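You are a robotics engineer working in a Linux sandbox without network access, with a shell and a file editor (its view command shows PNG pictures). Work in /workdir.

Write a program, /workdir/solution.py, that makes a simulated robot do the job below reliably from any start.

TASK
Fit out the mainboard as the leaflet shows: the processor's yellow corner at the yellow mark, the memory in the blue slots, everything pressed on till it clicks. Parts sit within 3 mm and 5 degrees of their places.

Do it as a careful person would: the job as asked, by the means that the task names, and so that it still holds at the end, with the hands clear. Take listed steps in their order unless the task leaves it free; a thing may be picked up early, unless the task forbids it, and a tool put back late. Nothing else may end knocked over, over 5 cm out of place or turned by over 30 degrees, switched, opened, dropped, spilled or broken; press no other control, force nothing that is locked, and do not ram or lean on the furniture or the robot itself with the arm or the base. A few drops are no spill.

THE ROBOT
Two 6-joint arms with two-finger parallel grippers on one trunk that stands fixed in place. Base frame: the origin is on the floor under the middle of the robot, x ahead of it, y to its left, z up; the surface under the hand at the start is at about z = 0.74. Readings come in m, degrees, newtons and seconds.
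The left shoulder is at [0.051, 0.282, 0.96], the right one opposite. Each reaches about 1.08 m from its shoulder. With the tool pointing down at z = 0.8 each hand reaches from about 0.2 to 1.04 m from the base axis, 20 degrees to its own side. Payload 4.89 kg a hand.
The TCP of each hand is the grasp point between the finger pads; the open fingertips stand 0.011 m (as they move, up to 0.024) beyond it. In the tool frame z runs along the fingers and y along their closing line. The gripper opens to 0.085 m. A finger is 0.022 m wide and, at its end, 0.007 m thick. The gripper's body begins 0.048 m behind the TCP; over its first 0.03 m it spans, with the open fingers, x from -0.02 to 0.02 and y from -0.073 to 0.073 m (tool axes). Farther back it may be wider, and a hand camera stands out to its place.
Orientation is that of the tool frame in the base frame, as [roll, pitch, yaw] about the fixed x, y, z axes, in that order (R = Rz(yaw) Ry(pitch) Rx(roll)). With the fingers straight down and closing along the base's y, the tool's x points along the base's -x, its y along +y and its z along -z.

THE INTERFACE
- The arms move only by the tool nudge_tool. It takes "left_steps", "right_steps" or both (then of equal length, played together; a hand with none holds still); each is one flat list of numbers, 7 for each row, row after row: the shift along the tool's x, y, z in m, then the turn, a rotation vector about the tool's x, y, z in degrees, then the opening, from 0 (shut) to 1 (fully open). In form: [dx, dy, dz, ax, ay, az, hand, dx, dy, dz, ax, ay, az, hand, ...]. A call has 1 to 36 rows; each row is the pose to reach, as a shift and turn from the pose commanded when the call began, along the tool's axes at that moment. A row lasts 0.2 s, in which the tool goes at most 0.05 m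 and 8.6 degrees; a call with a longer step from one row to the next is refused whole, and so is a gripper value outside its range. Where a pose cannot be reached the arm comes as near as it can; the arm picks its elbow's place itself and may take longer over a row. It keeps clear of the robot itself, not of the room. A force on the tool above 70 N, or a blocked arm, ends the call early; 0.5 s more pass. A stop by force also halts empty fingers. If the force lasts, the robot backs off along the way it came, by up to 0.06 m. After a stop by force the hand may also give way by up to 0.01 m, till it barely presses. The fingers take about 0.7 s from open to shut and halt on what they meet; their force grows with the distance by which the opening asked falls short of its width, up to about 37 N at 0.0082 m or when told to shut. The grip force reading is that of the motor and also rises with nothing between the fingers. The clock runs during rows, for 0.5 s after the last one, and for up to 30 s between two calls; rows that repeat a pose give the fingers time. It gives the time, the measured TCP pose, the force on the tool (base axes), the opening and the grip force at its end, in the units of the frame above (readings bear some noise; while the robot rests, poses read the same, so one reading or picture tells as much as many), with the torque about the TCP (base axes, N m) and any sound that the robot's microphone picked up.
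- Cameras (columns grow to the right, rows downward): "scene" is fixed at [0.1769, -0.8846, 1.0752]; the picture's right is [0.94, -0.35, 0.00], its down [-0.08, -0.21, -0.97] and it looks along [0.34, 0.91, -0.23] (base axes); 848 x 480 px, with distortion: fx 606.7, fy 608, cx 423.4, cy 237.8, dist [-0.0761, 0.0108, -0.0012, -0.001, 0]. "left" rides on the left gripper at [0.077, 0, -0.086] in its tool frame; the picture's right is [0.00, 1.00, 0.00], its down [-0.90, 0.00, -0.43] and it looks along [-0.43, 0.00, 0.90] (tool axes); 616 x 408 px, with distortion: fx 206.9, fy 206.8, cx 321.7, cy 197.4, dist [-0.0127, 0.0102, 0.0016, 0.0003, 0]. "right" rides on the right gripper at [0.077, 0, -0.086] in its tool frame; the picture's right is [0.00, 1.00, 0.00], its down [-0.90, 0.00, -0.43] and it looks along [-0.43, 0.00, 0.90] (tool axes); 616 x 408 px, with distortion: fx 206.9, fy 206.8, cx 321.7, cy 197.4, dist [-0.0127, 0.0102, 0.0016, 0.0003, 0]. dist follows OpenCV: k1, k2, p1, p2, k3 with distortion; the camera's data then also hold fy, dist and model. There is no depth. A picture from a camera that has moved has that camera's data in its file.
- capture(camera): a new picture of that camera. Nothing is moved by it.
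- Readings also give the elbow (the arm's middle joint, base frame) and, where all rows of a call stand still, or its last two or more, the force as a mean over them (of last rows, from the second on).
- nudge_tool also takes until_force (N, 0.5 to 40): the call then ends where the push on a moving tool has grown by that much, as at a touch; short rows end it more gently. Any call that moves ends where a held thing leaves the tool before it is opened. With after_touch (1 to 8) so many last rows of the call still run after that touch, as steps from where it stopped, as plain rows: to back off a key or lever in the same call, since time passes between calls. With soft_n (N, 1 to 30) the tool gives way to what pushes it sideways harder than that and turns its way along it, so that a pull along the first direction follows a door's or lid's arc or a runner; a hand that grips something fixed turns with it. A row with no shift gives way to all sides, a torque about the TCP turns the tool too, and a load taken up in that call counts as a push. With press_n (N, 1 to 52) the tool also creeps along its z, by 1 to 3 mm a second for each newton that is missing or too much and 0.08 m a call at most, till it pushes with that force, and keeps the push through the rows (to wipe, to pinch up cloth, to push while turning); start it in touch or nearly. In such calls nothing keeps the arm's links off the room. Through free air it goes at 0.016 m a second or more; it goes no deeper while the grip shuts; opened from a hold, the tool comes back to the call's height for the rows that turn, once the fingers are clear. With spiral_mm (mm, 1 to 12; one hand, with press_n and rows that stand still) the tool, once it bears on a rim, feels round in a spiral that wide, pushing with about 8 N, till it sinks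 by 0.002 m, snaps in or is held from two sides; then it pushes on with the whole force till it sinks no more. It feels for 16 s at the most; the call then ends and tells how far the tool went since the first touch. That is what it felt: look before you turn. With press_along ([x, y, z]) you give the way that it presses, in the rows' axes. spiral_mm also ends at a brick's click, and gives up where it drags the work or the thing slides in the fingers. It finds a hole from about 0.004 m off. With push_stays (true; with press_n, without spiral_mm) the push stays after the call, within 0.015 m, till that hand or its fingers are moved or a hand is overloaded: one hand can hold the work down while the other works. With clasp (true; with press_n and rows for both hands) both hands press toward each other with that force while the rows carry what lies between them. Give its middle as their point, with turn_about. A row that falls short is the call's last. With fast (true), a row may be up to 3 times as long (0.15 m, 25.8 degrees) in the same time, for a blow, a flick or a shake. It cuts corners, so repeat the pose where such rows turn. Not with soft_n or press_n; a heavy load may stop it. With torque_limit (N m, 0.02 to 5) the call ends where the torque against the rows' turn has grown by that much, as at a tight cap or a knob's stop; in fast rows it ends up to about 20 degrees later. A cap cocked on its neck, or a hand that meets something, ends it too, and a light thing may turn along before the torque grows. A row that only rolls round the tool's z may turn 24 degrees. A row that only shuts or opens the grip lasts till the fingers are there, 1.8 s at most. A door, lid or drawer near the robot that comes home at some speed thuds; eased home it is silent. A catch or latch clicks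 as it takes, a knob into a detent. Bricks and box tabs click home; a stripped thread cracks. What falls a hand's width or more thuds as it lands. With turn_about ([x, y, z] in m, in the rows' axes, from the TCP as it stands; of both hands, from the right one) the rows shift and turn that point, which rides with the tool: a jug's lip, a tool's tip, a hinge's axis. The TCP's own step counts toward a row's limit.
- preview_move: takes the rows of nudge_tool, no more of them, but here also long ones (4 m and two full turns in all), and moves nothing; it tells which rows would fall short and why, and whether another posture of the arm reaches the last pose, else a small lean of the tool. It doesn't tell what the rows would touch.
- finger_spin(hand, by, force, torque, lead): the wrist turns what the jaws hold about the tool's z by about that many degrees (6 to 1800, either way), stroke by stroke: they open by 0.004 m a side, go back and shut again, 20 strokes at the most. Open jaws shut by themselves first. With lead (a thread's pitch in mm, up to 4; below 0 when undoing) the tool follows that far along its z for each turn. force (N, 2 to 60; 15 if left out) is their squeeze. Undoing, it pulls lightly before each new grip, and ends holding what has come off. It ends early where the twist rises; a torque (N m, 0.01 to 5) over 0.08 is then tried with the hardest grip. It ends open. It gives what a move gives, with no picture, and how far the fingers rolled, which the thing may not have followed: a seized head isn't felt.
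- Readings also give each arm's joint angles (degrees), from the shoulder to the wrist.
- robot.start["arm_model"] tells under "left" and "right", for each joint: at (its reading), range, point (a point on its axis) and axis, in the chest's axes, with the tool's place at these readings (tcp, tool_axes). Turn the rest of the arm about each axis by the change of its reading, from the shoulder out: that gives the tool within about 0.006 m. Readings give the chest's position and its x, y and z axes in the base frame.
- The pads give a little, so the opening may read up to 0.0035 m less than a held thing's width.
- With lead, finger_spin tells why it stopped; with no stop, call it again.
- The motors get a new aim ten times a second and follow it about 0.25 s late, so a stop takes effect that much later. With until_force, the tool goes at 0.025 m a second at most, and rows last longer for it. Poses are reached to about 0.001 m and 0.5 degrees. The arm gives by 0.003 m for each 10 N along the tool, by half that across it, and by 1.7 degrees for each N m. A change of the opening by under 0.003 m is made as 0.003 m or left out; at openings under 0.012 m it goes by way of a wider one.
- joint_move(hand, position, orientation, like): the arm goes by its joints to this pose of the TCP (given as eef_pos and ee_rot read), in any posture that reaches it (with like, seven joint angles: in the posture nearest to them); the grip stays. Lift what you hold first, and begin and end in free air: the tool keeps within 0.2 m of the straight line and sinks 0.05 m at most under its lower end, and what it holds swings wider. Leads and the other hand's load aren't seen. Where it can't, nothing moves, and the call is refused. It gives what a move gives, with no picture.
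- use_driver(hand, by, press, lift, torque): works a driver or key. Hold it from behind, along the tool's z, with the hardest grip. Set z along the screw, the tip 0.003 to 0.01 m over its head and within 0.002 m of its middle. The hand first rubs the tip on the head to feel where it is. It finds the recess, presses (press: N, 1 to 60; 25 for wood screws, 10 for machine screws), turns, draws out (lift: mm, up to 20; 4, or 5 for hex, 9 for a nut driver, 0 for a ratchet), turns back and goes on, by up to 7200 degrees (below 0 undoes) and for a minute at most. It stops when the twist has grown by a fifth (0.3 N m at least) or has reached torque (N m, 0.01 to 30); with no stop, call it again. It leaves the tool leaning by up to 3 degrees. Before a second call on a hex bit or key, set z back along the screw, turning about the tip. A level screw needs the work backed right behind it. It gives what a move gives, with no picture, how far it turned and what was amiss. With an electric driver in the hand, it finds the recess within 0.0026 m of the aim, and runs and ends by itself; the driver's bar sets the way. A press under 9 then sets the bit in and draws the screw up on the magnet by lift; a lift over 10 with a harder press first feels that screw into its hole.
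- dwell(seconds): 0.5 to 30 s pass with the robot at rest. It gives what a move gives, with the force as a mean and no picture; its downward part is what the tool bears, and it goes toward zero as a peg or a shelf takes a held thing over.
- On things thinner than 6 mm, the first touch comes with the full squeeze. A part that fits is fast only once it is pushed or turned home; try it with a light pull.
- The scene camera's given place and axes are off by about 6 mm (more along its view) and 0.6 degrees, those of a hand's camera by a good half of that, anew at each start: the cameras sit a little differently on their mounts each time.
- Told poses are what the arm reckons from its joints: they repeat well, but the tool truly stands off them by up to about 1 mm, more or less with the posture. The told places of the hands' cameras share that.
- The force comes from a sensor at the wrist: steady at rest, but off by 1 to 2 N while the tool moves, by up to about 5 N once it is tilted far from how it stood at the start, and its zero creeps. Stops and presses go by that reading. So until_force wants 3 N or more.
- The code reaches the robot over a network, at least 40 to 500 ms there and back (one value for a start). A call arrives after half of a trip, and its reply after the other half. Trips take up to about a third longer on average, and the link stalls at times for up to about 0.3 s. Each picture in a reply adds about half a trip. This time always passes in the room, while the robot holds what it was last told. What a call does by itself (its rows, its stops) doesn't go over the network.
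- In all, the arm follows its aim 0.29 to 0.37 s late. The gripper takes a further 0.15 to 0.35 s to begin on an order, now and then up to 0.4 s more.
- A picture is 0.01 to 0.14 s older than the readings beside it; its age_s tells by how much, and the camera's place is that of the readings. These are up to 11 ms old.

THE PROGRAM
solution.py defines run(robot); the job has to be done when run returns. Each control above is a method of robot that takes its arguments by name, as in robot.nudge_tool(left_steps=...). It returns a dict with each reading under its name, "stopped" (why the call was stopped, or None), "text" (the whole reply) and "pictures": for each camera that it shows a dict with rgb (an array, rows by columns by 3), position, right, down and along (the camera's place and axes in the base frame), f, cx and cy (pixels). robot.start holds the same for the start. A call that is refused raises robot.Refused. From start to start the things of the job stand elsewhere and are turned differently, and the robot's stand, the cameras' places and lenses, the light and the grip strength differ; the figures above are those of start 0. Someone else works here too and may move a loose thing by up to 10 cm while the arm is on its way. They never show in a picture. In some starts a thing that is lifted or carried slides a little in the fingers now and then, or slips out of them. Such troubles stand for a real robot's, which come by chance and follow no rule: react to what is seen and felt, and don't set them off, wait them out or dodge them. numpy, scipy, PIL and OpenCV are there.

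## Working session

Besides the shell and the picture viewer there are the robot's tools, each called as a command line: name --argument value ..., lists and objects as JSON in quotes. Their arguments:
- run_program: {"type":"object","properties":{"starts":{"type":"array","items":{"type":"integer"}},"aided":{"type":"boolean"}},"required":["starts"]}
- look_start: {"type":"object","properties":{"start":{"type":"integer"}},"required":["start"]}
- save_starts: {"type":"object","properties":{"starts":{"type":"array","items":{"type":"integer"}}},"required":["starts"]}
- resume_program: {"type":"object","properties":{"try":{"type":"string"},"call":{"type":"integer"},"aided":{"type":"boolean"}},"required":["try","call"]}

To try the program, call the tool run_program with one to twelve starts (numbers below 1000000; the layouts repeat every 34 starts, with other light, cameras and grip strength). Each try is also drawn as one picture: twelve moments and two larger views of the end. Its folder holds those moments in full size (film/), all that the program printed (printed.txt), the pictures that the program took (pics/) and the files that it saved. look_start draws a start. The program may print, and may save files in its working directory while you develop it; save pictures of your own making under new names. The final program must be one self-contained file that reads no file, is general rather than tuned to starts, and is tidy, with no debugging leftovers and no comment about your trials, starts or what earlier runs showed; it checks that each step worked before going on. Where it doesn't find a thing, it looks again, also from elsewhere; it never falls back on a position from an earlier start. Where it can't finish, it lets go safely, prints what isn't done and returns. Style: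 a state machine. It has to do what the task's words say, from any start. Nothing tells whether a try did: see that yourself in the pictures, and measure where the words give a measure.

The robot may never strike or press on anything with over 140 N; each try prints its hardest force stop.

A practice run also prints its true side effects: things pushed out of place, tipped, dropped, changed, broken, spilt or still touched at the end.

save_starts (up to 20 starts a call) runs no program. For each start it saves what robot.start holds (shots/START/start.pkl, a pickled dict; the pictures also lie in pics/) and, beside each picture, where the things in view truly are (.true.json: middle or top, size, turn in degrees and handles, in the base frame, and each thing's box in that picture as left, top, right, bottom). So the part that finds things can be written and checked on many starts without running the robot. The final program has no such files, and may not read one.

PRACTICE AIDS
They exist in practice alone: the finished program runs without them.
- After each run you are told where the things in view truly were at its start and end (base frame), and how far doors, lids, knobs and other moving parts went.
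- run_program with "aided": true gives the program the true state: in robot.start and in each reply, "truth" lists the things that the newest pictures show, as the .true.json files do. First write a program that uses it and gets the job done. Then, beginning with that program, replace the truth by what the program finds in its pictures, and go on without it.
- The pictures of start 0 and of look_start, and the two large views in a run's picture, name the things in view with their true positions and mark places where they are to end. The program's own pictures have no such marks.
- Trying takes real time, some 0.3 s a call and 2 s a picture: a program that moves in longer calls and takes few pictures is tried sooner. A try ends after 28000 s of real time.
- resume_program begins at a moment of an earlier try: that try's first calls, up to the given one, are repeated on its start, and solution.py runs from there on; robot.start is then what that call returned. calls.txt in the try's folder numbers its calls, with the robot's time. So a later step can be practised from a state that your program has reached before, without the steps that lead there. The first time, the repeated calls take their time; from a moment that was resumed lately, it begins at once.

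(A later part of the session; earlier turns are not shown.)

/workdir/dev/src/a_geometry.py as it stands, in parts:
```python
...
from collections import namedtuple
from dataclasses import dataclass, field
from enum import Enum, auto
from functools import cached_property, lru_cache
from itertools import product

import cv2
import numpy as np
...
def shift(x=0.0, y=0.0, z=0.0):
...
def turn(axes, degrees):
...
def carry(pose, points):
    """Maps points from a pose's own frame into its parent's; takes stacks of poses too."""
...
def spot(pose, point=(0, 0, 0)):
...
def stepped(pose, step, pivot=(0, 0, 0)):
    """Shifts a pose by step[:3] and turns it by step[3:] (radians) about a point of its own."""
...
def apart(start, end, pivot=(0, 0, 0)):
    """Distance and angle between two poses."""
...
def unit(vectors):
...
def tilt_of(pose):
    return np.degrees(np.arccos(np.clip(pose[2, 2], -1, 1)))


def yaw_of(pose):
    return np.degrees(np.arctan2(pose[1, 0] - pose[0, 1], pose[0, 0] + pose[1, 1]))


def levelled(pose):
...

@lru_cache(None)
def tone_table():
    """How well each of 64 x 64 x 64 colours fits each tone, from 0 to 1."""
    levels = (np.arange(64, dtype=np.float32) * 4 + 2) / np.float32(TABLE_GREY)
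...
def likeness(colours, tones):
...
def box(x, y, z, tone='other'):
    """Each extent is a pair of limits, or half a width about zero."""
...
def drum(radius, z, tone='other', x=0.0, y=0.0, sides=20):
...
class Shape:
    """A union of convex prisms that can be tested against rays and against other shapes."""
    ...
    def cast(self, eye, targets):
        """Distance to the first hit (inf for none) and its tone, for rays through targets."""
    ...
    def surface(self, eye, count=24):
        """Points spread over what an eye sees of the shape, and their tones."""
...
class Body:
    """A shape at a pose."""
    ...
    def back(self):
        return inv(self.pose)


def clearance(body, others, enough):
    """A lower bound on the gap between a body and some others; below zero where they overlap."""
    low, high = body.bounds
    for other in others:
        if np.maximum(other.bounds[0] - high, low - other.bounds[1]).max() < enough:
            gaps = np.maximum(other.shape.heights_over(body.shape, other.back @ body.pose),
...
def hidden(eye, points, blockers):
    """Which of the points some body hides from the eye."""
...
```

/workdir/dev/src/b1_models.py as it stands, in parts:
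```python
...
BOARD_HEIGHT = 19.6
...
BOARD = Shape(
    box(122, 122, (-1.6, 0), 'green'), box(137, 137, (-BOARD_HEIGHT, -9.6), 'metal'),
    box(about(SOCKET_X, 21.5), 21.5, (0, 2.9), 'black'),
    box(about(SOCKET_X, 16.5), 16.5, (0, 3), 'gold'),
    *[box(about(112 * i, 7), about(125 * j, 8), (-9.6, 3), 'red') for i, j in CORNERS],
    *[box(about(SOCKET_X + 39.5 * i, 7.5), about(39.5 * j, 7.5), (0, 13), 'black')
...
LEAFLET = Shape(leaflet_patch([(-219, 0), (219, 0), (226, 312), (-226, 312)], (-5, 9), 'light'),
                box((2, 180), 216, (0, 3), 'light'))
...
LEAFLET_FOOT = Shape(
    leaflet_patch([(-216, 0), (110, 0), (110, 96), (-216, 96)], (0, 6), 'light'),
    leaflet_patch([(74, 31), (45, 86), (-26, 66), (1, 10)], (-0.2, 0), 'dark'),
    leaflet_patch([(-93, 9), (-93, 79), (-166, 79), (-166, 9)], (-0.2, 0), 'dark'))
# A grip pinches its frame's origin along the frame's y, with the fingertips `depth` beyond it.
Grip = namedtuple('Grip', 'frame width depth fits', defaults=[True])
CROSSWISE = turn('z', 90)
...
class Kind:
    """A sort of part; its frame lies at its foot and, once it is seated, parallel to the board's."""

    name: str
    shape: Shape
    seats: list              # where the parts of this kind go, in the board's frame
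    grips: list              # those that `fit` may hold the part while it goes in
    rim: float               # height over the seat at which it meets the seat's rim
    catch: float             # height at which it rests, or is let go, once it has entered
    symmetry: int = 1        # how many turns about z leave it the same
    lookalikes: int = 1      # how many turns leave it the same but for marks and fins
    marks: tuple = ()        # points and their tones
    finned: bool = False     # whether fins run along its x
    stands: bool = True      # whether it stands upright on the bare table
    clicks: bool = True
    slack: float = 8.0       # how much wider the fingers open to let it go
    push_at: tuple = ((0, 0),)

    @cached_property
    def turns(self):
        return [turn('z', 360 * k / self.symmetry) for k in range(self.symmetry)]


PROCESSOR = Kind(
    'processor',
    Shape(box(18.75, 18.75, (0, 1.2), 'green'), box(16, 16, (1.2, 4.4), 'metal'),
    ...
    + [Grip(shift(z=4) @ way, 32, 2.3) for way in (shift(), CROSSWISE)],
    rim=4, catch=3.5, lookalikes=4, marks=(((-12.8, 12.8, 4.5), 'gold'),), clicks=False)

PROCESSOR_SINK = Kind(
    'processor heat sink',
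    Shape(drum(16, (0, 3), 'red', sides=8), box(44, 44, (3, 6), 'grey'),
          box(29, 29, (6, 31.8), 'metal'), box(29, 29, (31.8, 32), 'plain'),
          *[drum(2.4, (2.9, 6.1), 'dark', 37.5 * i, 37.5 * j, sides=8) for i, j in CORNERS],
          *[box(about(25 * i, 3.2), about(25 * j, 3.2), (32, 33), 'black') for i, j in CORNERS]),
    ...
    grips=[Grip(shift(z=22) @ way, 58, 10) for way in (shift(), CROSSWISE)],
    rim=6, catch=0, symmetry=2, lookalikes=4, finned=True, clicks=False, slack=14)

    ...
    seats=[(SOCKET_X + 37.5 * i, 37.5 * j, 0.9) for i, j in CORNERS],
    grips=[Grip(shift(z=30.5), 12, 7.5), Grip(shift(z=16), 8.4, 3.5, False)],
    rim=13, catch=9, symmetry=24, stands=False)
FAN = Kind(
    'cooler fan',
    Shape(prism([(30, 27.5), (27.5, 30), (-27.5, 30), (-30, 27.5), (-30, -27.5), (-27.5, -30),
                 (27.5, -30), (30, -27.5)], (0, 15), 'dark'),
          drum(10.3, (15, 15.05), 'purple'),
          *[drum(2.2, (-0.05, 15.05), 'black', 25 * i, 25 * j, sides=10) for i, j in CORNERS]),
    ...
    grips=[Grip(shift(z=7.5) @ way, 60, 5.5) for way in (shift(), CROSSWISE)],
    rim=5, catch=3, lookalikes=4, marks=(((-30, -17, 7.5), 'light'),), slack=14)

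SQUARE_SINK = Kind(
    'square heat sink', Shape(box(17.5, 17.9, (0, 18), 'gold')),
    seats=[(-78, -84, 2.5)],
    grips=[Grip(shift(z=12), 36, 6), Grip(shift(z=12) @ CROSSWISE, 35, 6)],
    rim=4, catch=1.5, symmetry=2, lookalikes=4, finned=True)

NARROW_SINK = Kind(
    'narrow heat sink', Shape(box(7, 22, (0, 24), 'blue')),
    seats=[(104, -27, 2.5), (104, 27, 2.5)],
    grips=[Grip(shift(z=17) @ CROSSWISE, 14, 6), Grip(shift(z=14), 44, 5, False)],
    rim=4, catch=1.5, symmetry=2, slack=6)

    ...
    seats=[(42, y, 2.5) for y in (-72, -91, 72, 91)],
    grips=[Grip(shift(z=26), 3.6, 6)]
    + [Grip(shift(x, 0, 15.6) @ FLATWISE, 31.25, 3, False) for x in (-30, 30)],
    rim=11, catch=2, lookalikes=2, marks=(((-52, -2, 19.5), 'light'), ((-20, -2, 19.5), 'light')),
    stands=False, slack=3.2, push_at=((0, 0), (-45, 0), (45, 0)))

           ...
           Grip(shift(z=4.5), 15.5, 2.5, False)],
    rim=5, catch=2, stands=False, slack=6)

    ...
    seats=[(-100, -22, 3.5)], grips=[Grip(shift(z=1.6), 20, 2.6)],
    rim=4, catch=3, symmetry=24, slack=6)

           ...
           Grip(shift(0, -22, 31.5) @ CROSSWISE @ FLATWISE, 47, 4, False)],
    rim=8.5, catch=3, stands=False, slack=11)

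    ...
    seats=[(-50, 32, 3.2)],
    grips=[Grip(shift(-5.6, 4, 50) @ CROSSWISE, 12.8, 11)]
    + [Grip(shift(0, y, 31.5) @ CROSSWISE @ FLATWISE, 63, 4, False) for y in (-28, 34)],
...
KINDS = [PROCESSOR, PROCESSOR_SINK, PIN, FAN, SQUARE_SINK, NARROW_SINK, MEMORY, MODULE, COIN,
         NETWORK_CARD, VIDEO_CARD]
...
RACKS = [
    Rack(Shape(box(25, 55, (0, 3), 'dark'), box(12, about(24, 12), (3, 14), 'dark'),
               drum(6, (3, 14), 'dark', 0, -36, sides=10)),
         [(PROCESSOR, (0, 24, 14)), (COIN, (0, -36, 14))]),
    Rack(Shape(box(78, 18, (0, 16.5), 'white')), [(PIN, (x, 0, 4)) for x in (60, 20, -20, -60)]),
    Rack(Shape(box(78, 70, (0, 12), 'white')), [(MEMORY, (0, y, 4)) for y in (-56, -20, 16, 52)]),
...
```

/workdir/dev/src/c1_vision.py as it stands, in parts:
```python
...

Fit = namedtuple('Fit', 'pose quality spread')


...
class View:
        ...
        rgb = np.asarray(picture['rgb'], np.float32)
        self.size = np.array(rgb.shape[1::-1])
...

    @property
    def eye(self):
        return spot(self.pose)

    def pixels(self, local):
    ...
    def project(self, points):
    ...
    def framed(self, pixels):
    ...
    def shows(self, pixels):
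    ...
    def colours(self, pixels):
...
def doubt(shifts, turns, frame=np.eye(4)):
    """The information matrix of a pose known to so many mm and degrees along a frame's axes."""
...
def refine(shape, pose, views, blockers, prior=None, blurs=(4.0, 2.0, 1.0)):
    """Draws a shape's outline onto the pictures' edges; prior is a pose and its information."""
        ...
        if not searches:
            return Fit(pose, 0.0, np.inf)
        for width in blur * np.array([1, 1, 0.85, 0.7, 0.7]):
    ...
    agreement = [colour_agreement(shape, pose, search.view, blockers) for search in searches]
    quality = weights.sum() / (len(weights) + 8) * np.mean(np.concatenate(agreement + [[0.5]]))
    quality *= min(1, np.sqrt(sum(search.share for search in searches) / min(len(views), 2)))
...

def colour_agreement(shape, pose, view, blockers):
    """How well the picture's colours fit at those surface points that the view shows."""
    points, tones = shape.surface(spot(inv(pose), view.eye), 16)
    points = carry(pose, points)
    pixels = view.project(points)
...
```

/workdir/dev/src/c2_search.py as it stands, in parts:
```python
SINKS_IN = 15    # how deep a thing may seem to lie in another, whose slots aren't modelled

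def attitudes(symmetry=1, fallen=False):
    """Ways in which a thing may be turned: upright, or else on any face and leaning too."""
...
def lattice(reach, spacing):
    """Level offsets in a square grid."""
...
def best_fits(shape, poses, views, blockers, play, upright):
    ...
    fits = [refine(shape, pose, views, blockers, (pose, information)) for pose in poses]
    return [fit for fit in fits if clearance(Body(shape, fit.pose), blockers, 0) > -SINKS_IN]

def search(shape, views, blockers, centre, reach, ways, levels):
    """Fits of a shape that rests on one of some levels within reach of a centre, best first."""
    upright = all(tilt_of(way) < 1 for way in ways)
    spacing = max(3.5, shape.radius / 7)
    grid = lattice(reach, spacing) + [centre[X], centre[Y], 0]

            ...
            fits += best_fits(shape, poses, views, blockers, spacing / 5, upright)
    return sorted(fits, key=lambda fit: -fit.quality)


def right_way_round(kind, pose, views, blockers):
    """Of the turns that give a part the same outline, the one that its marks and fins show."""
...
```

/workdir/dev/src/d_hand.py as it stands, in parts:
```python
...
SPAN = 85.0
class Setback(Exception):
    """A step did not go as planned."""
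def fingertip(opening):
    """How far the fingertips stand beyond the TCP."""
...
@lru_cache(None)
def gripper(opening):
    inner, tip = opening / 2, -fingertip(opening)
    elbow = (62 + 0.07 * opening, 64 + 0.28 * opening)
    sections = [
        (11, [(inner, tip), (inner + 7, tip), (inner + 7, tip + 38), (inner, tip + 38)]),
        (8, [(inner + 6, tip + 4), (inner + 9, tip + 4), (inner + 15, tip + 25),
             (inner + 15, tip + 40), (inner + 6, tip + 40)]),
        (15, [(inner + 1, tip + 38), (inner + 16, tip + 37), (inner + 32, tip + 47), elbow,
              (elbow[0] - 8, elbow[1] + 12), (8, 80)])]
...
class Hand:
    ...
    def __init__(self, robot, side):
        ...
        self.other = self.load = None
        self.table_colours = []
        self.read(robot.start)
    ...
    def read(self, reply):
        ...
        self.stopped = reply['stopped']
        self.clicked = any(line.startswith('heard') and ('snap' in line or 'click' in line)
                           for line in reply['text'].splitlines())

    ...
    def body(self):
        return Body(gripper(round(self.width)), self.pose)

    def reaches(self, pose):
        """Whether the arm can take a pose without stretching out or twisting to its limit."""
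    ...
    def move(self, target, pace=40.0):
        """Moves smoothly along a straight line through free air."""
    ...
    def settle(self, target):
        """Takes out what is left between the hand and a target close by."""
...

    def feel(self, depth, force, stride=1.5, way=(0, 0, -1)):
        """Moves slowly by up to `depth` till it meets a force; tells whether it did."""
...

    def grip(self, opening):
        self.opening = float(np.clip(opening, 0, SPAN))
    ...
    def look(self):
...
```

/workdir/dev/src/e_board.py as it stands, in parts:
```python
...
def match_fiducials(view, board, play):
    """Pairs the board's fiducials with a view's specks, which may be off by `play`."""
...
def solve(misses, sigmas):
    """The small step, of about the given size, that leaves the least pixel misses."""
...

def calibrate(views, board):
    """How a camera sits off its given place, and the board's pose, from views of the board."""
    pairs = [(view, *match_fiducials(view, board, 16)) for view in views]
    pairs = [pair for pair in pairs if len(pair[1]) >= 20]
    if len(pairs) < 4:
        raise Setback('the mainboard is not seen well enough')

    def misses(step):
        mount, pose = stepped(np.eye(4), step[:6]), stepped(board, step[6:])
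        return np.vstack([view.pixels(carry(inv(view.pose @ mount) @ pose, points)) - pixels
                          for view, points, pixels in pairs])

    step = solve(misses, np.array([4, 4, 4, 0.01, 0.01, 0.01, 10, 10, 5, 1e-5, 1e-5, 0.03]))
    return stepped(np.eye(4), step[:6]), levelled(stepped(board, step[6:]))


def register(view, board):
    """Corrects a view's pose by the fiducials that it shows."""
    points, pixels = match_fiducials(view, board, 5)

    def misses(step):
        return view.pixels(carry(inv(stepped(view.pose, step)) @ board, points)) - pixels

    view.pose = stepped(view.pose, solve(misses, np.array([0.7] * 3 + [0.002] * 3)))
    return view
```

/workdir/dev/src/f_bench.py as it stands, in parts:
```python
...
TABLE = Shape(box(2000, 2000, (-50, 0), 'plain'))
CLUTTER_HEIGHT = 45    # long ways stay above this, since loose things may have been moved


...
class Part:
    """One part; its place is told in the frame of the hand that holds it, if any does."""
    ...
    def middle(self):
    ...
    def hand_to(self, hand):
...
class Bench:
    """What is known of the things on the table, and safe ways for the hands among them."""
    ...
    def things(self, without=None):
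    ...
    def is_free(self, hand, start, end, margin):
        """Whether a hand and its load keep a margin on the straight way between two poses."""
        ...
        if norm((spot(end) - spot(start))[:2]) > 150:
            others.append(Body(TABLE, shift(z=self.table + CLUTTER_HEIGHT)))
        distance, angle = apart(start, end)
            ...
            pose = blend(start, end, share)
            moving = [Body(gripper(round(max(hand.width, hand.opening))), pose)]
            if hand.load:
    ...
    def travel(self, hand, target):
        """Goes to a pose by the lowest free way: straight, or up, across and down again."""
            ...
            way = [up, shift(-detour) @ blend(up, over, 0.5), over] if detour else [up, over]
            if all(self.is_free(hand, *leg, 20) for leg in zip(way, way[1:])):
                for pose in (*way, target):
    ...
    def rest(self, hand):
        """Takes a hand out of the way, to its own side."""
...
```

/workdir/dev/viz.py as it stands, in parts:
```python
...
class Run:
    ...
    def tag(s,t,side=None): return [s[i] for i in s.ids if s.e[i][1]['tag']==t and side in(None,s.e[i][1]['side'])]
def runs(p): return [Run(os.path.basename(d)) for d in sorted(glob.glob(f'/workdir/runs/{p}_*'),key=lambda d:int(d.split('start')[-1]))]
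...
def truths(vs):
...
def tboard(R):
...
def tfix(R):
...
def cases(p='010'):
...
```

View /tmp/m.png

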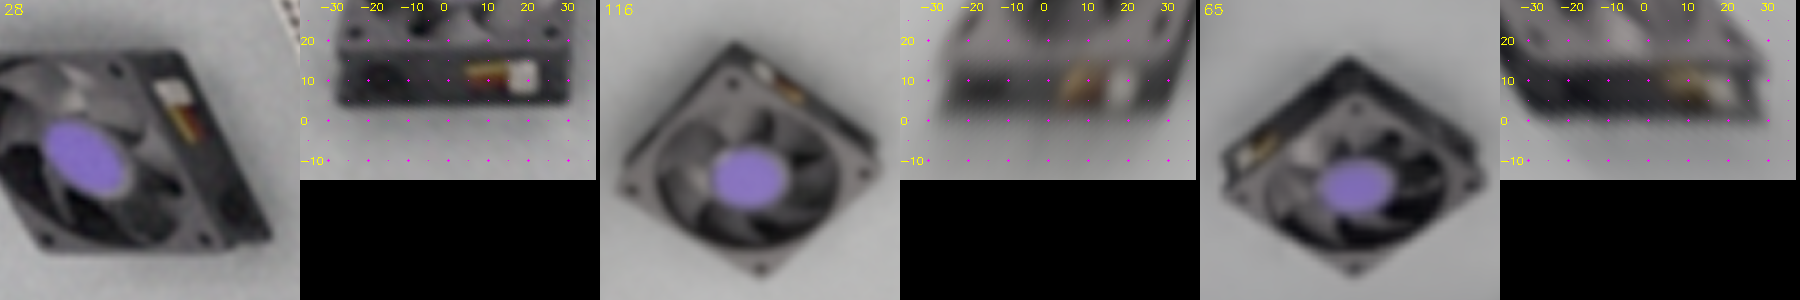

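```bash
cd /workdir/dev; python3 - <<'EOF'
import re
def sub(p,*pairs):
    s=open(p).read()
    for a,b in pairs:
        assert a in s,(p,a);s=s.replace(a,b)
    open(p,'w').write(s)
open('edit.py','w').write('''def sub(p,*pairs):
    s=open(p).read()
    for a,b in pairs:
        assert a in s,(p,a);s=s.replace(a,b)
    open(p,'w').write(s)
def between(p,a,b,new):
    s=open(p).read();i=s.index(a);j=s.index(b,i+1) if b else len(s)
    open(p,'w').write(s[:i]+new+s[j:])
''')
from edit import *
sub('src/a_geometry.py',("np.clip(pose[2, 2], -1, 1)","np.clip(pose[..., Z, Z], -1, 1)"),
 ("np.degrees(np.arctan2(pose[1, 0] - pose[0, 1], pose[0, 0] + pose[1, 1]))","np.degrees(np.arctan2(pose[..., Y, X] - pose[..., X, Y],\n                                 pose[..., X, X] + pose[..., Y, Y]))"),
 ('''    @cached_property
    def edges(self):''','''    @cached_property
    def wrapping(self):
        """A box that holds the shape loosely."""
        return Shape(box(*zip(self.corners.min(0) - 3.5, self.corners.max(0) + 3.5)))

    @cached_property
    def edges(self):'''),
 ('''        return inv(self.pose)

''','''        return inv(self.pose)

    def top_under(self, point):
        """The height at which a plumb line from a point meets the body."""
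        ends = carry(self.back, np.array([point, point - np.array([0, 0, 1.0])]))
        return point[Z] - self.shape.cast(ends[0], ends[1:])[0][0]

'''))
p='src/b1_models.py'
sub(p,("'frame width depth fits', defaults=[True]","'frame width depth'"),(", False)",")"),
 ("    grips: list              # those that `fit` may hold the part while it goes in\n","    grips: list              # the best first\n    quality: float           # the least quality of a fit by which it counts as seen\n"),
 ("    marks: tuple = ()        # points and their tones\n","    reversible: bool = False  # whether it has the same outline upside down\n"),
 ("    clicks: bool = True\n","    clicks: bool = True\n    sunken: bool = False     # whether its seat leaves no room for the fingers\n"),
 ("    rim=4, catch=3.5, lookalikes=4, marks=(((-12.8, 12.8, 4.5), 'gold'),), clicks=False)","    quality=0.33, rim=4, catch=3.5, lookalikes=4, clicks=False, sunken=True)"),
 ("    rim=6, catch=0,","    quality=0.36, rim=6, catch=0,"),("    rim=13,","    quality=0.36, rim=13,"),
 ("drum(10.3, (15, 15.05), 'purple'),","drum(10.3, (15, 15.05), 'purple'), box((-30.05, -30), (-22, -15), (4.5, 10.5), 'light'),"),
 ("    rim=5, catch=3, lookalikes=4, marks=(((-30, -17, 7.5), 'light'),), slack=14)","    quality=0.36, rim=5, catch=3, lookalikes=4, reversible=True, slack=14)"),
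 ("    rim=4, catch=1.5, symmetry=2, lookalikes=4, finned=True)","    quality=0.26, rim=4, catch=1.5, symmetry=2, lookalikes=4, reversible=True, finned=True)"),
 ("    rim=4, catch=1.5, symmetry=2, slack=6)","    quality=0.26, rim=4, catch=1.5, symmetry=2, reversible=True, finned=True, slack=6)"),
 ("Grip(shift(z=26), 3.6, 6)","Grip(shift(z=27.5), 1.3, 3.9)"),
 ("    rim=11, catch=2, lookalikes=2, marks=(((-52, -2, 19.5), 'light'), ((-20, -2, 19.5), 'light')),\n    stands=False, slack=3.2, push_at","    quality=0.26, rim=11, catch=2, lookalikes=2, stands=False, slack=3.7,\n    push_at"),
 ("    rim=5, catch=2, stands=False","    quality=0.28, rim=5, catch=2, stands=False"),
 ("    rim=4, catch=3, symmetry=24, slack=6)","    quality=0.45, rim=4, catch=3, symmetry=24, reversible=True, sunken=True, slack=6)"),
 ("    rim=8.5,","    quality=0.24, rim=8.5,"),("shift(-5.6, 4, 50) @ CROSSWISE, 12.8","shift(-5.8, 2, 50) @ CROSSWISE, 13.2"))
p='src/c1_vision.py'
sub(p,('''    @property
    def eye(self):''','''    def masked(self, bodies):
        """A copy in which some more bodies count as covered."""
        view = copy(self)
        view.hands = [*self.hands, *bodies]
        vars(view).pop('open_pixels', None)
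        return view

    @property
    def eye(self):'''))
sub('src/a_geometry.py',("from dataclasses import dataclass, field","from copy import copy\nfrom dataclasses import dataclass"))
p='src/c2_search.py'
sub(p,("SINKS_IN = 15    # how deep a thing may seem to lie in another, whose slots aren't modelled","SLOT_DEPTH = 14    # how deep an upright part may stand in a rack or a seat"),
 ("    return [fit for fit in fits if clearance(Body(shape, fit.pose), blockers, 0) > -SINKS_IN]","""    drawn = [shift(z=SLOT_DEPTH * (tilt_of(fit.pose) < 30)) @ fit.pose for fit in fits]
    return [fit for fit, pose in zip(fits, drawn) if clearance(Body(shape, pose), blockers, 0) > -4]"""),
 ("    spacing = max(3.5, shape.radius / 7)\n","""    twins = [Body(shape.wrapping, body.pose) for body in blockers if body.shape is shape]
    if twins:
        views = [view.masked(twins) for view in views]
    spacing = max(3.5, shape.radius / 7)
"""))
between(p,"def right_way_round",None,'''def ripple(shape, pose, view):
    """How much more a view shows a shape's upper part striped along its x than across it."""
    *halves, top = shape.corners.max(0)
    grid = np.meshgrid(*(np.arange(-half / 2, half / 2, 1.2) for half in halves), [0.85 * top],
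                       indexing='ij')
    pixels = view.project(carry(pose, np.stack(grid, -1)[:, :, 0]))
    grey = view.colours(pixels).mean(-1)
    stripes = np.abs(np.diff(grey, 2, Y)).mean() - np.abs(np.diff(grey, 2, X)).mean()
    return stripes * view.shows(pixels).mean()


def right_way_round(kind, pose, views, blockers):
    """Of the turns that give a part the same outline, the one that its marks and fins show."""
    shape = kind.shape
    flips = [shift(), shift(z=2 * shape.middle[Z]) @ turn('x', 180)][:1 + kind.reversible]
    if tilt_of(pose) < 60 or (kind.finned and tilt_of(pose) > 150):
        flips = [min(flips, key=lambda flip: tilt_of(pose @ flip))]
    poses = np.array([pose @ flip @ turn('z', 360 * k / kind.lookalikes) for flip in flips
                      for k in range(max(kind.lookalikes // kind.symmetry, 1))])
    evidence = 4 * poses[:, Z, Z] + 2 * (np.arange(len(poses)) == 0)
    for view in views:
        points = carry(pose, shape.surface(spot(inv(pose), view.eye), 70)[0])
        pixels = view.project(points)
        area = cv2.contourArea(cv2.convexHull(pixels.astype(np.float32))) / len(points)
        shown = view.framed(pixels) & ~hidden(view.eye, points, [*blockers, *view.hands])
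        for index, back in enumerate(inv(poses)):
            tones = shape.cast(spot(back, view.eye), carry(back, points))[1]
            evidence[index] += (3 * ripple(shape, poses[index], view) if kind.finned
                                else area * likeness(view.colours(pixels), tones)[shown].sum())
    return poses[evidence.argmax()]


''')
p='src/d_hand.py'
sub(p,('''@lru_cache(None)
def gripper(opening):
    inner''','''def gripper(opening):
    """The shape of a hand with its camera and wrist."""
    return gripper_shape(round(2 * float(np.clip(opening, 0, SPAN))) / 2)


@lru_cache(None)
def gripper_shape(opening):
    inner'''),("gripper(round(self.width))","gripper(self.width)"),
 ('''        self.clicked = any(line.startswith('heard') and ('snap' in line or 'click' in line)
                           for line in reply['text'].splitlines())''','''        self.clicks += any(line.startswith('heard') and ('snap' in line or 'click' in line)
                           for line in reply['text'].splitlines())'''),
 ("        self.table_colours = []","        self.table_colours, self.clicks = [], 0"))
between(p,"    def feel(","    def grip(",'''    def feel(self, depth, force, way=(0, 0, -1), slow=24.0):
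        """Moves by up to `depth`, the last of it slowly, and tells whether it met a force."""
        brisk = max(depth - slow, 0)
        depths = np.r_[np.linspace(0, brisk, int(np.ceil(brisk / 10)) + 1)[1:],
                       np.linspace(brisk, depth, int(np.ceil((depth - brisk) / 1.5)) + 1)[1:], depth]
        self.play([shift(*np.multiply(way, d)) @ self.pose for d in depths], until_force=force)
        return bool(self.stopped)

''')
between('src/e_board.py',"def calibrate","def register",'''def calibrate(views, board):
    """How a camera sits off its given place, and the board's pose, from views of the board."""
    mount = np.eye(4)
    for play in (18, 5):
        pairs = [(view, *match_fiducials(view, board, play)) for view in views]
        pairs = [pair for pair in pairs if len(pair[1]) >= 40]
        if len(pairs) < 3:
            raise Setback('the mainboard is not seen well enough')

        def misses(step):
            change, pose = stepped(np.eye(4), step[:6]), stepped(board, step[6:])
            return np.vstack([view.pixels(carry(inv(view.pose @ change) @ pose, points)) - pixels
                              for view, points, pixels in pairs])

        step = solve(misses, np.array([4, 4, 4, 0.01, 0.01, 0.01, 10, 10, 5, 1e-5, 1e-5, 0.03]))
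        change, board = stepped(np.eye(4), step[:6]), levelled(stepped(board, step[6:]))
        mount = mount @ change
        for view in views:
            view.pose = view.pose @ change
    return mount, board


''')
between('src/e_board.py',"def register",None,'''def register(view, board):
    """Corrects a view's pose by the fiducials that it shows, and tells the correction."""
    points, pixels = match_fiducials(view, board, 5)

    def misses(step):
        return view.pixels(carry(inv(stepped(view.pose, step)) @ board, points)) - pixels

    given = view.pose
    view.pose = stepped(given, solve(misses, np.array([0.7] * 3 + [0.002] * 3)))
    return view.pose @ inv(given)


''')
sub('src/f_bench.py',("gripper(round(max(hand.width, hand.opening)))","gripper(max(hand.width, hand.opening))"),
 ("            if all(self.is_free(hand, *leg, 20) for leg in zip(way, way[1:])):","            if (all(self.is_free(hand, *leg, 20) for leg in zip(way, way[1:]))\n                    and self.is_free(hand, over, target, 0)):"))
EOF
cat > src/g_plan.py <<'EOF'
# --------------------------------------------------------------------------------- planning

APPROACH = 45.0    # from how far back the fingers come straight at a part
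ROOM = 4.0         # a gap beside the fingers that is good enough

# A grasp is the hand's pose in a part's frame; a stand adds the hand and the part's own pose.
Grasp = namedtuple('Grasp', 'hold width cost')
Stand = namedtuple('Stand', 'cost hand grasp pose opening')
# A part goes from a stand to its seat, to the table to be taken anew, or to a taker in the air.
Route = namedtuple('Route', 'start goal final taker', defaults=[False, None])


@lru_cache(None)
def grasps_of(kind):
    """All the ways to hold a part: each grip, pitched, off centre and less deep."""
    grasps, part = [], [Body(kind.shape, shift())]
    for (rank, grip), flip, pitch, along, share in product(
            enumerate(kind.grips), (0, 180), range(-180, 180, 15), (0, -4, 4, -8, 8), (1, 0.6)):
        hold = (grip.frame @ turn('z', flip) @ turn('y', pitch)
                @ shift(along, 0, fingertip(grip.width) - share * grip.depth))
        if clearance(Body(gripper(grip.width + 1.5), hold), part, 1) > 0.2:
            lesser = rank > 0 and abs(grip.width - kind.grips[0].width) > 2
            grasps.append(Grasp(hold, grip.width, 3 * lesser + (along / 6) ** 2 + 3 * (1 - share)))
    return grasps


def strain(hand, poses):
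    """How awkward poses are for a hand: leaning, twisted, or over on the other hand's side."""
    across = np.maximum(-hand.outward * poses[..., Y, 3], 0)
    cost = (tilt_of(poses) / 22) ** 2 + (yaw_of(poses) / 110) ** 2 + across / 150
    return np.where((tilt_of(poses) < 68) & (across < 300), cost, np.inf)


class Site:
    """A place at which a part is taken or left, in any one of some poses."""

    def __init__(self, poses, slacks, others):
        self.poses, self.slacks, self.others = np.array(poses), slacks, others

    def gap(self, pose, opening):
        return clearance(Body(gripper(opening), pose), self.others, ROOM)

    def stand(self, hand, grasp):
        """The best way for a hand to hold the part here by a grasp, if there is one."""
        strains, best = strain(hand, self.poses @ grasp.hold), Stand(np.inf, hand, grasp, None, 0)
        for index in np.argsort(strains):
            if strains[index] >= best.cost:
                break
            at = self.poses[index] @ grasp.hold
            if not (all(map(hand.reaches, (at, at @ shift(z=APPROACH), shift(z=90) @ at)))
                    and self.gap(at, grasp.width) > 0.4):
                continue
            for slack in self.slacks:
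                opening = min(grasp.width + slack, SPAN)
                gap = min(self.gap(at @ shift(z=back), opening) for back in (0, 12, 28, APPROACH))
                cost = strains[index] + (ROOM - gap) / 2 + 8 / slack - 8 / self.slacks[0]
                if gap > 0.4 and cost < best.cost:
                    best = Stand(cost, hand, grasp, self.poses[index], opening)
        return best


def cheapest(holds, sites, count=1):
    """The stands at all of some sites for those pairs of hand and grasp that cost the least."""
    bounds = [grasp.cost + sum(strain(hand, site.poses @ grasp.hold).min() for site in sites)
              for hand, grasp in holds]
    ranked = []
    for index in np.argsort(bounds):
        if bounds[index] >= (ranked[-1][0] if len(ranked) == count else np.inf):
            break
        (hand, grasp), stands = holds[index], []
        for site in sites:
            stands.append(site.stand(hand, grasp))
            if stands[-1].pose is None:
                break
        else:
            ranked.append((grasp.cost + sum(stand.cost for stand in stands), stands))
            ranked = sorted(ranked, key=lambda entry: entry[0])[:count]
    return [stands for _, stands in ranked]


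def free_patch(bench, part):
    """A bare spot of the table, among the fixtures, that both hands reach."""
    corners = np.vstack([body.bounds for body in bench.fixtures if body.shape is not LEAFLET])
    low, high = corners.min(0)[:2], corners.max(0)[:2]
    probe, others = Shape(box(1, 1, (2, 120))), bench.things(part)[1:]
    spots = lattice((high - low) / 2 - 20, 15) + [*(low + high) / 2, bench.table]

    def merit(point):
        room = clearance(Body(probe, shift(*point)), others, part.kind.shape.radius + 45)
        reached = sum(hand.reaches(shift(z=130) @ shift(*point)) and hand.outward * point[Y] > -270
                      for hand in bench.hands)
        return room + 25 * reached - norm(point - spot(bench.board)) / 30

    return shift(*max(spots, key=merit))


def meeting(bench, part, giver, taker):
    """Stands in the air at which one hand can take a part over from the other, if any."""
    def side_by_side(first, second):
        still = [Body(gripper(second.width), second.hold)]
        return all(clearance(Body(gripper(first.width + slack), first.hold @ shift(z=back)),
                             still, 3) >= 2.5 for slack, back in ((0, 0), (12, 0), (12, 20), (12, 40)))

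    for spin in part.kind.turns:
        grasps = giver.grasp, taker.grasp._replace(hold=spin @ taker.grasp.hold)
        if not (side_by_side(*grasps) and side_by_side(*grasps[::-1])):
            continue
        first, second = (grasp.hold[:3, Z] for grasp in grasps)
        up, left, attitude = unit(first + second), unit(first - second) * giver.hand.outward, shift()
        if norm(up) < 0.5 or norm(left) < 0.5:
            continue
        attitude[:3, :3] = np.cross(left, up), left, up
        for yaw in (0, 30, -30, 60, -60):
            pose = bench.board @ shift(-60, 0, 140) @ turn('z', yaw) @ attitude
            site = Site([pose @ shift(*-part.kind.shape.middle)], [12], bench.things(part))
            stands = site.stand(giver.hand, grasps[0]), site.stand(taker.hand, grasps[1])
            if all(stand.cost < np.inf for stand in stands):
                return stands
    return None


def plan_route(bench, part, seat, holds):
    """The next leg of a part's way to its seat, for one of some pairs of hand and grasp."""
    kind, others = part.kind, bench.things(part)
    source = [] if part.holder else [Site(part.pose @ kind.turns, (22, 13, 7), others)]
    goal = Site(shift(z=kind.catch) @ seat @ kind.turns, [kind.slack], others)
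    for stands in cheapest(holds, [*source, goal]):
        return Route(stands[0], stands[-1], final=True)
    if kind.stands:
        patch = free_patch(bench, part)
        table = Site([patch @ turn('z', yaw) for yaw in range(0, 360, 45)], [kind.slack + 6], others)
        for stands in cheapest(holds, [*source, table]):
            return Route(stands[0], stands[-1])
    givers = [Stand(0, *holds[0], None, 0)] if part.holder else [
        stand for stand, in cheapest(holds, source, 40)]
    takers = [stand for hand in bench.hands
              for stand, in cheapest(list(product([hand], grasps_of(kind))), [goal], 80)]
    pairs = [pair for pair in product(givers, takers) if pair[0].hand is not pair[1].hand]
    for giver, taker in sorted(pairs, key=lambda pair: sum(s.cost + s.grasp.cost for s in pair)):
        stands = meeting(bench, part, giver, taker)
        if stands:
            return Route(giver, stands[0], taker=stands[1])
    return None


EOF
cat > src/h_job.py <<'EOF'
# ---------------------------------------------------------------------------------- the job

TOUCH, NUDGE, PRESS, PUSH = 5, 9, 28, 34    # newtons
# Hand poses over the board (the left hand's; the right's are mirrored): place, roll, pitch, yaw.
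CALIBRATION_POSES = [(30, 0, 90, 20, 0, 0), (20, 30, 75, 0, 0, 60), (10, 0, 80, 0, 0, 0),
                     (20, -30, 75, 0, 0, -60), (0, 0, 90, 0, -20, 0), (30, -10, 85, -30, 0, 0)]
SURVEY_PLACES = [(-133, 130), (7, 150), (127, 150), (127, 320), (7, 320), (-133, 320)]
# Where around its seat a part that does not go in is tried.
FEELERS = [(0, 0), (0.9, 0), (-0.9, 0), (0, 0.9), (0, -0.9)]
RESTING = doubt((8, 8, 0.25), (0.2, 0.2, 15))


class State(Enum):
    FIND_BOARD = auto()
    CALIBRATE = auto()
    SURVEY = auto()
    CHOOSE = auto()
    LOCATE = auto()
    PICK = auto()
    MEASURE = auto()
    SET_DOWN = auto()
    HAND_OVER = auto()
    INSERT = auto()
    PUSH_HOME = auto()
    RECOVER = auto()
    FINISH = auto()
    DONE = auto()


class Job:
    """The state machine: each state is a method that does its step and names the next state."""

    PATIENCE = 9    # setbacks that are borne on one part

    def __init__(self, robot):
        self.troubles = (Setback, robot.Refused)
        self.bench = Bench(robot)
        self.todo = [(kind, seat) for kind in KINDS for seat in kind.seats]
        self.part = self.seat = self.route = self.source = None
        self.views, self.tried, self.setbacks = [], [], 0

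    def run(self):
        state = State.FIND_BOARD
        while state is not State.DONE:
            try:
                state = getattr(self, state.name.lower())()
            except self.troubles as trouble:
                print(f'{self.part.kind.name if self.part else "survey"}, {state.name}: {trouble}')
                self.setbacks += 1
                state = State.RECOVER if self.setbacks <= self.PATIENCE else State.FINISH

    # -- getting to know the bench

    def find_board(self):
        bench, views = self.bench, []
        for hand in bench.hands:
            hand.move(shift(z=max(1070 - spot(hand.pose)[Z], 0)) @ hand.pose)
        for x, y in ((520, 230), (680, 200), (420, 160), (600, 330)):
            for hand in bench.hands:
                hand.move(shift(x + 15 * self.setbacks, hand.outward * y, 1070))
            views = views[-2:] + [hand.look() for hand in bench.hands]
            fits = search(BOARD, views, [], (600, 0), 350, attitudes(), [bench.table])
            if fits and fits[0].quality > 0.13:
                bench.board = levelled(fits[0].pose)
                bench.fixtures, bench.parts = [Body(BOARD, bench.board)], []
                return State.CALIBRATE
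        raise Setback('the mainboard is not in sight')

    def calibrate(self):
        """Measures each camera's mount on the board, and ties both arms to the board."""
        bench = self.bench
        for hand in bench.hands:
            bench.rest(hand.other)
            views = []
            for pose in np.multiply(CALIBRATION_POSES, [1, hand.outward] * 3):
                bench.travel(hand, bench.board @ shift(*pose[:3]) @ turn('xyz', pose[3:]))
                views.append(hand.look())
            mount, board = calibrate(views, bench.board)
            if hand is bench.hands[0]:
                bench.board = board
            hand.mount, hand.frame = hand.mount @ mount, bench.board @ inv(board) @ hand.frame
        bench.table = spot(bench.board)[Z] - BOARD_HEIGHT
        bench.fixtures = [Body(BOARD, bench.board)]
        return State.SURVEY

    def overview(self, offset=(0, 0, 0)):
        """Pictures of the whole bench."""
        bench, views = self.bench, []
        for hand in bench.hands[::-1]:
            bench.rest(hand.other)
            hand.opening = SPAN
            for x, y in SURVEY_PLACES:
                pose = bench.board @ shift(x, hand.outward * y, 185) @ shift(*offset)
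                if hand.reaches(pose):
                    bench.travel(hand, pose)
                    views.append(hand.look())
        return views

    def survey(self):
        """Finds the leaflet, the racks with their parts, and the parts that lie loose."""
        racked = {kind for rack in RACKS for kind, _ in rack.stock}
        missing = [LEAFLET, *RACKS[::-1], *(kind for kind, _ in self.todo if kind not in racked)]
        for offset in ((0, 0, 0), (-50, 60, -20), (-25, -60, 30)):
            views = self.overview(offset)
            missing = [thing for thing in missing if not self.discover(thing, views)]
            if not missing:
                return State.CHOOSE
        raise Setback('some things are not in sight')

    def discover(self, thing, views):
        bench = self.bench
        centre, reach, ways, least = spot(bench.board), (350, 480), attitudes(), 0.23
        if thing is LEAFLET:
            shape, centre, reach = LEAFLET_FOOT, centre + [270, 0, 0], (140, 350)
            ways = [way for way in ways if abs(yaw_of(way)) < 40]
        elif thing in RACKS:
            shape = thing.stocked
        else:
            shape, least = thing.shape, thing.quality
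            ways = attitudes(max(thing.symmetry, thing.lookalikes))
        fits = search(shape, views, bench.things(), centre, reach, ways, [bench.table])
        if not fits or fits[0].quality < least:
            return False
        pose = shift(*spot(fits[0].pose)[:2], bench.table) @ turn('z', yaw_of(fits[0].pose))
        if thing is LEAFLET:
            bench.fixtures.append(Body(LEAFLET, pose))
        elif thing in RACKS:
            bench.fixtures.append(Body(thing.shape, pose))
            bench.parts += [Part(kind, pose @ shift(*place)) for kind, place in thing.stock]
        else:
            bench.parts.append(Part(thing, right_way_round(thing, pose, views, bench.things())))
        return True

    # -- finding the next part

    def choose(self):
        if not self.todo:
            return State.FINISH
        kind, place = self.todo[0]
        self.seat = self.bench.board @ shift(*place)
        self.part = min((part for part in self.bench.parts if part.kind is kind and not part.seated),
                        key=lambda part: norm(part.middle - spot(self.seat)))
        self.source, self.tried, self.setbacks = self.part.pose, [], 0
        return State.LOCATE

    def locate(self):
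        part = self.part
        for guess in self.guesses():
            self.views = self.look_around(spot(guess, part.kind.shape.middle), 55, 85)
            fit = self.fit_at(guess, self.views)
            if fit.quality > part.kind.quality and apart(fit.pose, guess)[0] < 14:
                part.pose = right_way_round(part.kind, fit.pose, self.views, self.bench.things(part))
                return State.PICK
        raise Setback('it is not in sight')

    def guesses(self):
        """Poses that the part may have: as last known, then as found in ever wider searches."""
        yield self.part.pose
        yield from self.finds(self.views, self.part.middle, 110)
        for place in (self.part.middle, spot(self.source)):
            yield from self.finds(self.look_around(place, 90, 150), place, 170)
        yield from self.finds(self.overview(), spot(self.bench.board), (350, 480))

    def finds(self, views, centre, reach):
        """The likeliest poses of the part around a place, standing or fallen."""
        kind, others, table = self.part.kind, self.bench.things(self.part), self.bench.table
        symmetry = max(kind.symmetry, kind.lookalikes)
        if kind.stands:
            fits = search(kind.shape, views, others, centre, reach, attitudes(symmetry), [table])
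            yield from (fit.pose for fit in fits[:1] if fit.quality > 1.3 * kind.quality)
        fits = search(kind.shape, views, others, centre, reach, attitudes(symmetry, fallen=True),
                      table + np.array([0, 6, 13, 22]))
        fits = [fit for fit in fits if fit.quality > 0.7 * kind.quality]
        elsewhere = [fit for fit in fits if apart(fit.pose, fits[0].pose, kind.shape.middle)[0] > 15]
        yield from (fit.pose for fit in fits[:1] + elsewhere[:1])

    def look_around(self, point, spread, height):
        """Pictures of a place from three sides, by the nearer hand."""
        bench, views = self.bench, []
        hand = min(bench.hands, key=lambda hand: norm(hand.shoulder - point))
        bench.rest(hand.other)
        hand.opening = SPAN
        places = [point + [x, hand.outward * y, height]
                  for x, y in ((40 + spread / 2, spread), (40 + spread / 2, -spread), (50 - spread, 0))]
        for place in places:
            for up, back in sorted(product(range(0, 150, 20), range(0, 240, 30)), key=sum):
                pose = shift(*place + [-back, 0, up])
                if hand.reaches(shift(z=40) @ pose) and bench.is_free(hand, pose, pose, 22):
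                    bench.travel(hand, pose)
                    views.append(hand.look())
                    break
        return views

    def fit_at(self, guess, views):
        """Fits the part near a guess; as standing upright unless the pictures clearly say no."""
        shape, others = self.part.kind.shape, self.bench.things(self.part)
        free = refine(shape, guess, views, others)
        if tilt_of(guess) > 12:
            return free
        pose = levelled(guess)
        ground = max(body.top_under(spot(pose, (0, 0, 5))) for body in others)
        if abs(ground - pose[Z, 3]) < 2.8:
            pose[Z, 3] = ground
        upright = refine(shape, pose, views, others, (pose, RESTING))
        if apart(upright.pose, free.pose, shape.middle)[0] > 1.5:
            pose = shift(*spot(free.pose)[:2], pose[Z, 3]) @ turn('z', yaw_of(free.pose))
            upright = max(upright, refine(shape, pose, views, others, (pose, RESTING)), key=quality)
        return upright if 1.3 * upright.quality > free.quality else free

    # -- taking it

    def pick(self):
        part, bench = self.part, self.bench
        grasps = [grasp._replace(cost=grasp.cost + sum(
            1.0 + 0.7 * np.allclose(grasp.hold[:3, :3], old.hold[:3, :3])
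            for old in self.tried[1:] if old.width == grasp.width)) for grasp in grasps_of(part.kind)]
        self.route = plan_route(bench, part, self.seat, list(product(bench.hands, grasps)))
        if not self.route:
            raise Setback('the fingers cannot get at it')
        stand = self.route.start
        self.source = part.pose = stand.pose
        self.tried.append(stand.grasp)
        if len(self.tried) > self.PATIENCE:
            return State.FINISH
        bench.rest(stand.hand.other)
        self.aim(stand)
        self.seize(stand)
        if stand.hand.feel(30, 18, (0, 0, 1), slow=0):
            part.hand_to(None)
            raise Setback('it does not come free')
        return State.MEASURE

    def aim(self, stand):
        """Brings the open hand before the part, and makes sure that the part is still there."""
        hand, part, others = stand.hand, self.part, self.bench.things(self.part)
        hand.opening = stand.opening
        self.bench.travel(hand, part.pose @ stand.grasp.hold @ shift(z=APPROACH))
        prior = part.pose, doubt((0.25, 0.5, 0.05), 0.1, hand.pose)
        fit = refine(part.kind.shape, part.pose, [hand.look()], others, prior, (2.0, 1.0))
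        if fit.quality < 0.4 * part.kind.quality and not part.holder:
            raise Setback('it is no longer where it was seen')
        if apart(fit.pose, part.pose)[0] < 2:
            part.pose = fit.pose
        hand.settle(part.pose @ stand.grasp.hold @ shift(z=APPROACH))

    def seize(self, stand):
        hand, width = stand.hand, stand.grasp.width
        target = self.part.pose @ stand.grasp.hold
        if hand.feel(APPROACH, TOUCH, -target[:3, Z], slow=14):
            if apart(hand.pose, target)[0] > 2:
                raise Setback('the fingers met something on their way')
            hand.move(shift(z=fingertip(width) - fingertip(stand.opening) + 0.3) @ hand.pose)
        hand.grip(0)
        if not -2.2 < hand.width - width < 2.6:
            raise Setback(f'the fingers closed to {hand.width:.1f} mm instead of {width} mm')
        self.part.hand_to(hand)

    def measure(self):
        """Holds the part over the board, where both cameras see how it sits in the fingers."""
        part, bench = self.part, self.bench
        hand, shape, side = part.holder, part.kind.shape, -part.holder.outward
        station = bench.board @ shift(-65, 0, 105)
        facing = turn('z', side * (35 if hand.width < 15 and shape.radius > 40 else 55))
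        pose = station @ facing @ shift(*-spot(part.place, shape.middle))
        while not bench.is_free(hand, pose, pose, 12) and pose[Z, 3] < bench.table + 300:
            station, pose = shift(z=15) @ station, shift(z=15) @ pose
        bench.travel(hand, pose)
        hand.other.opening = 15
        bench.travel(hand.other, station @ shift(40, side * 100, -15) @ turn('x', -side * 40)
                     @ shift(z=fingertip(0)))
        views = [hand.look(), hand.other.look()]
        held = register(views[0], bench.board) @ hand.pose
        register(views[1], bench.board)
        bench.rest(hand.other)

        play = doubt((3, 0.15, 4), (0.4, 6, 0.15), held)
        starts = [held @ stepped(part.place, [0, 0, -slide, 0, swing, 0], shape.middle)
                  for slide, swing in product((0, 5, 10, -4), (0, -0.25, 0.25))]
        fit = max((refine(shape, start, views, [], (start, play)) for start in starts), key=quality)
        self.route = None
        if fit.quality > 0.6 * part.kind.quality:
            part.place = inv(held) @ right_way_round(part.kind, fit.pose, views, [])
            hold = hand, Grasp(inv(part.place), hand.width, 0)
            self.route = plan_route(bench, part, self.seat, [hold])
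        if not self.route:
            self.lay_down()
            raise Setback('it does not sit well in the fingers')
        if self.route.final:
            return State.INSERT
        return State.HAND_OVER if self.route.taker else State.SET_DOWN

    # -- changing the grasp

    def set_down(self):
        goal = self.route.goal
        self.bench.travel(goal.hand, shift(z=20) @ goal.pose @ goal.grasp.hold)
        if not goal.hand.feel(24, TOUCH):
            raise Setback('it does not meet the table')
        self.let_go(goal.hand, goal.opening)
        self.source = self.part.pose = goal.pose
        return State.LOCATE

    def lay_down(self):
        """Puts whatever the hand holds on a bare spot of the table, whichever way up."""
        part, hand = self.part, self.part.holder
        self.bench.rest(hand.other)
        self.bench.travel(hand, shift(z=130) @ free_patch(self.bench, part))
        hand.feel(115, TOUCH, slow=36)
        self.let_go(hand, hand.width + 14)

    def hand_over(self):
        giver, taker = self.route.goal, self.route.taker
        self.bench.travel(giver.hand, giver.pose @ giver.grasp.hold)
        taker.hand.opening = taker.opening
        self.bench.travel(taker.hand, self.part.pose @ taker.grasp.hold @ shift(z=2 * APPROACH))
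        taker.hand.move(self.part.pose @ taker.grasp.hold @ shift(z=APPROACH))
        self.aim(taker)
        self.seize(taker)
        self.let_go(giver.hand, giver.opening, 2 * APPROACH)
        self.bench.rest(giver.hand)
        return State.MEASURE

    @staticmethod
    def let_go(hand, opening, distance=APPROACH):
        if hand.load:
            hand.load.hand_to(None)
        hand.grip(opening)
        hand.feel(distance, 20, hand.pose[:3, Z], slow=0)

    # -- fitting it

    def insert(self):
        """Lowers the part into its seat and, where the fingers have room, presses it home."""
        part, goal = self.part, self.route.goal
        hand, kind = goal.hand, part.kind
        seated = shift(z=-kind.catch) @ goal.pose
        self.bench.travel(hand, shift(z=kind.rim + 14) @ seated @ goal.grasp.hold)
        home = inv(register(hand.look(), self.bench.board)) @ seated @ goal.grasp.hold
        clicks = hand.clicks
        for x, y in FEELERS if self.setbacks else FEELERS[:1]:
            hand.settle(shift(x, y, kind.rim + 7) @ home)
            if not hand.feel(kind.rim + 14, TOUCH if kind.sunken else NUDGE):
                raise Setback('it does not meet its seat')
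            height = spot(hand.pose)[Z] - spot(home)[Z]
            if height < kind.catch + 1.5 or hand.clicks > clicks:
                break
            hand.move(shift(z=8) @ hand.pose)
        else:
            raise Setback(f'it stands {height:.1f} mm above its seat')
        if not kind.sunken:
            hand.feel(max(height, 0) + 14, PRESS)
        self.let_go(hand, goal.opening)
        self.source = part.pose = seated
        return self.tick_off() if kind.clicks and hand.clicks > clicks else State.PUSH_HOME

    def push_home(self):
        """Presses the part on with the shut fingers; without a click, touch and sight decide."""
        part, hand, kind = self.part, self.route.goal.hand, self.part.kind
        others, clicks, heights = self.bench.things(part), hand.clicks, []
        hand.grip(0)
        for x, y in kind.push_at:
            top = Body(kind.shape, shift()).top_under(np.array([x, y, 200.0]))
            holds = [(hand, Grasp(shift(x, y, top) @ turn('z', yaw) @ lean @ shift(z=fingertip(0)), 0, 0))
                     for yaw in (45, 135, 225, 315) for lean in (shift(), turn('y', -15) @ shift(10))]
            stands = cheapest(holds, [Site([shift(z=1) @ part.pose], [1], others)])
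            if not stands:
                raise Setback('the fingers cannot get at it to press it')
            home = part.pose @ stands[0][0].grasp.hold
            self.bench.travel(hand, shift(z=kind.rim + 6) @ home)
            hand.feel(kind.rim + 12, TOUCH)
            if spot(hand.pose)[Z] - spot(home)[Z] < kind.catch + 2:
                hand.feel(kind.catch + 16, PUSH if kind.clicks else PRESS / 2)
            heights.append(spot(hand.pose)[Z] - spot(home)[Z])
            hand.move(shift(z=APPROACH) @ home)
            if kind.clicks and hand.clicks > clicks:
                return self.tick_off()
        view = hand.look()
        register(view, self.bench.board)
        fit = refine(kind.shape, part.pose, [view], others, (part.pose, RESTING))
        distance, angle = apart(fit.pose, part.pose)
        if max(np.abs(heights)) > 1.0 or distance > 2 or angle > 3:
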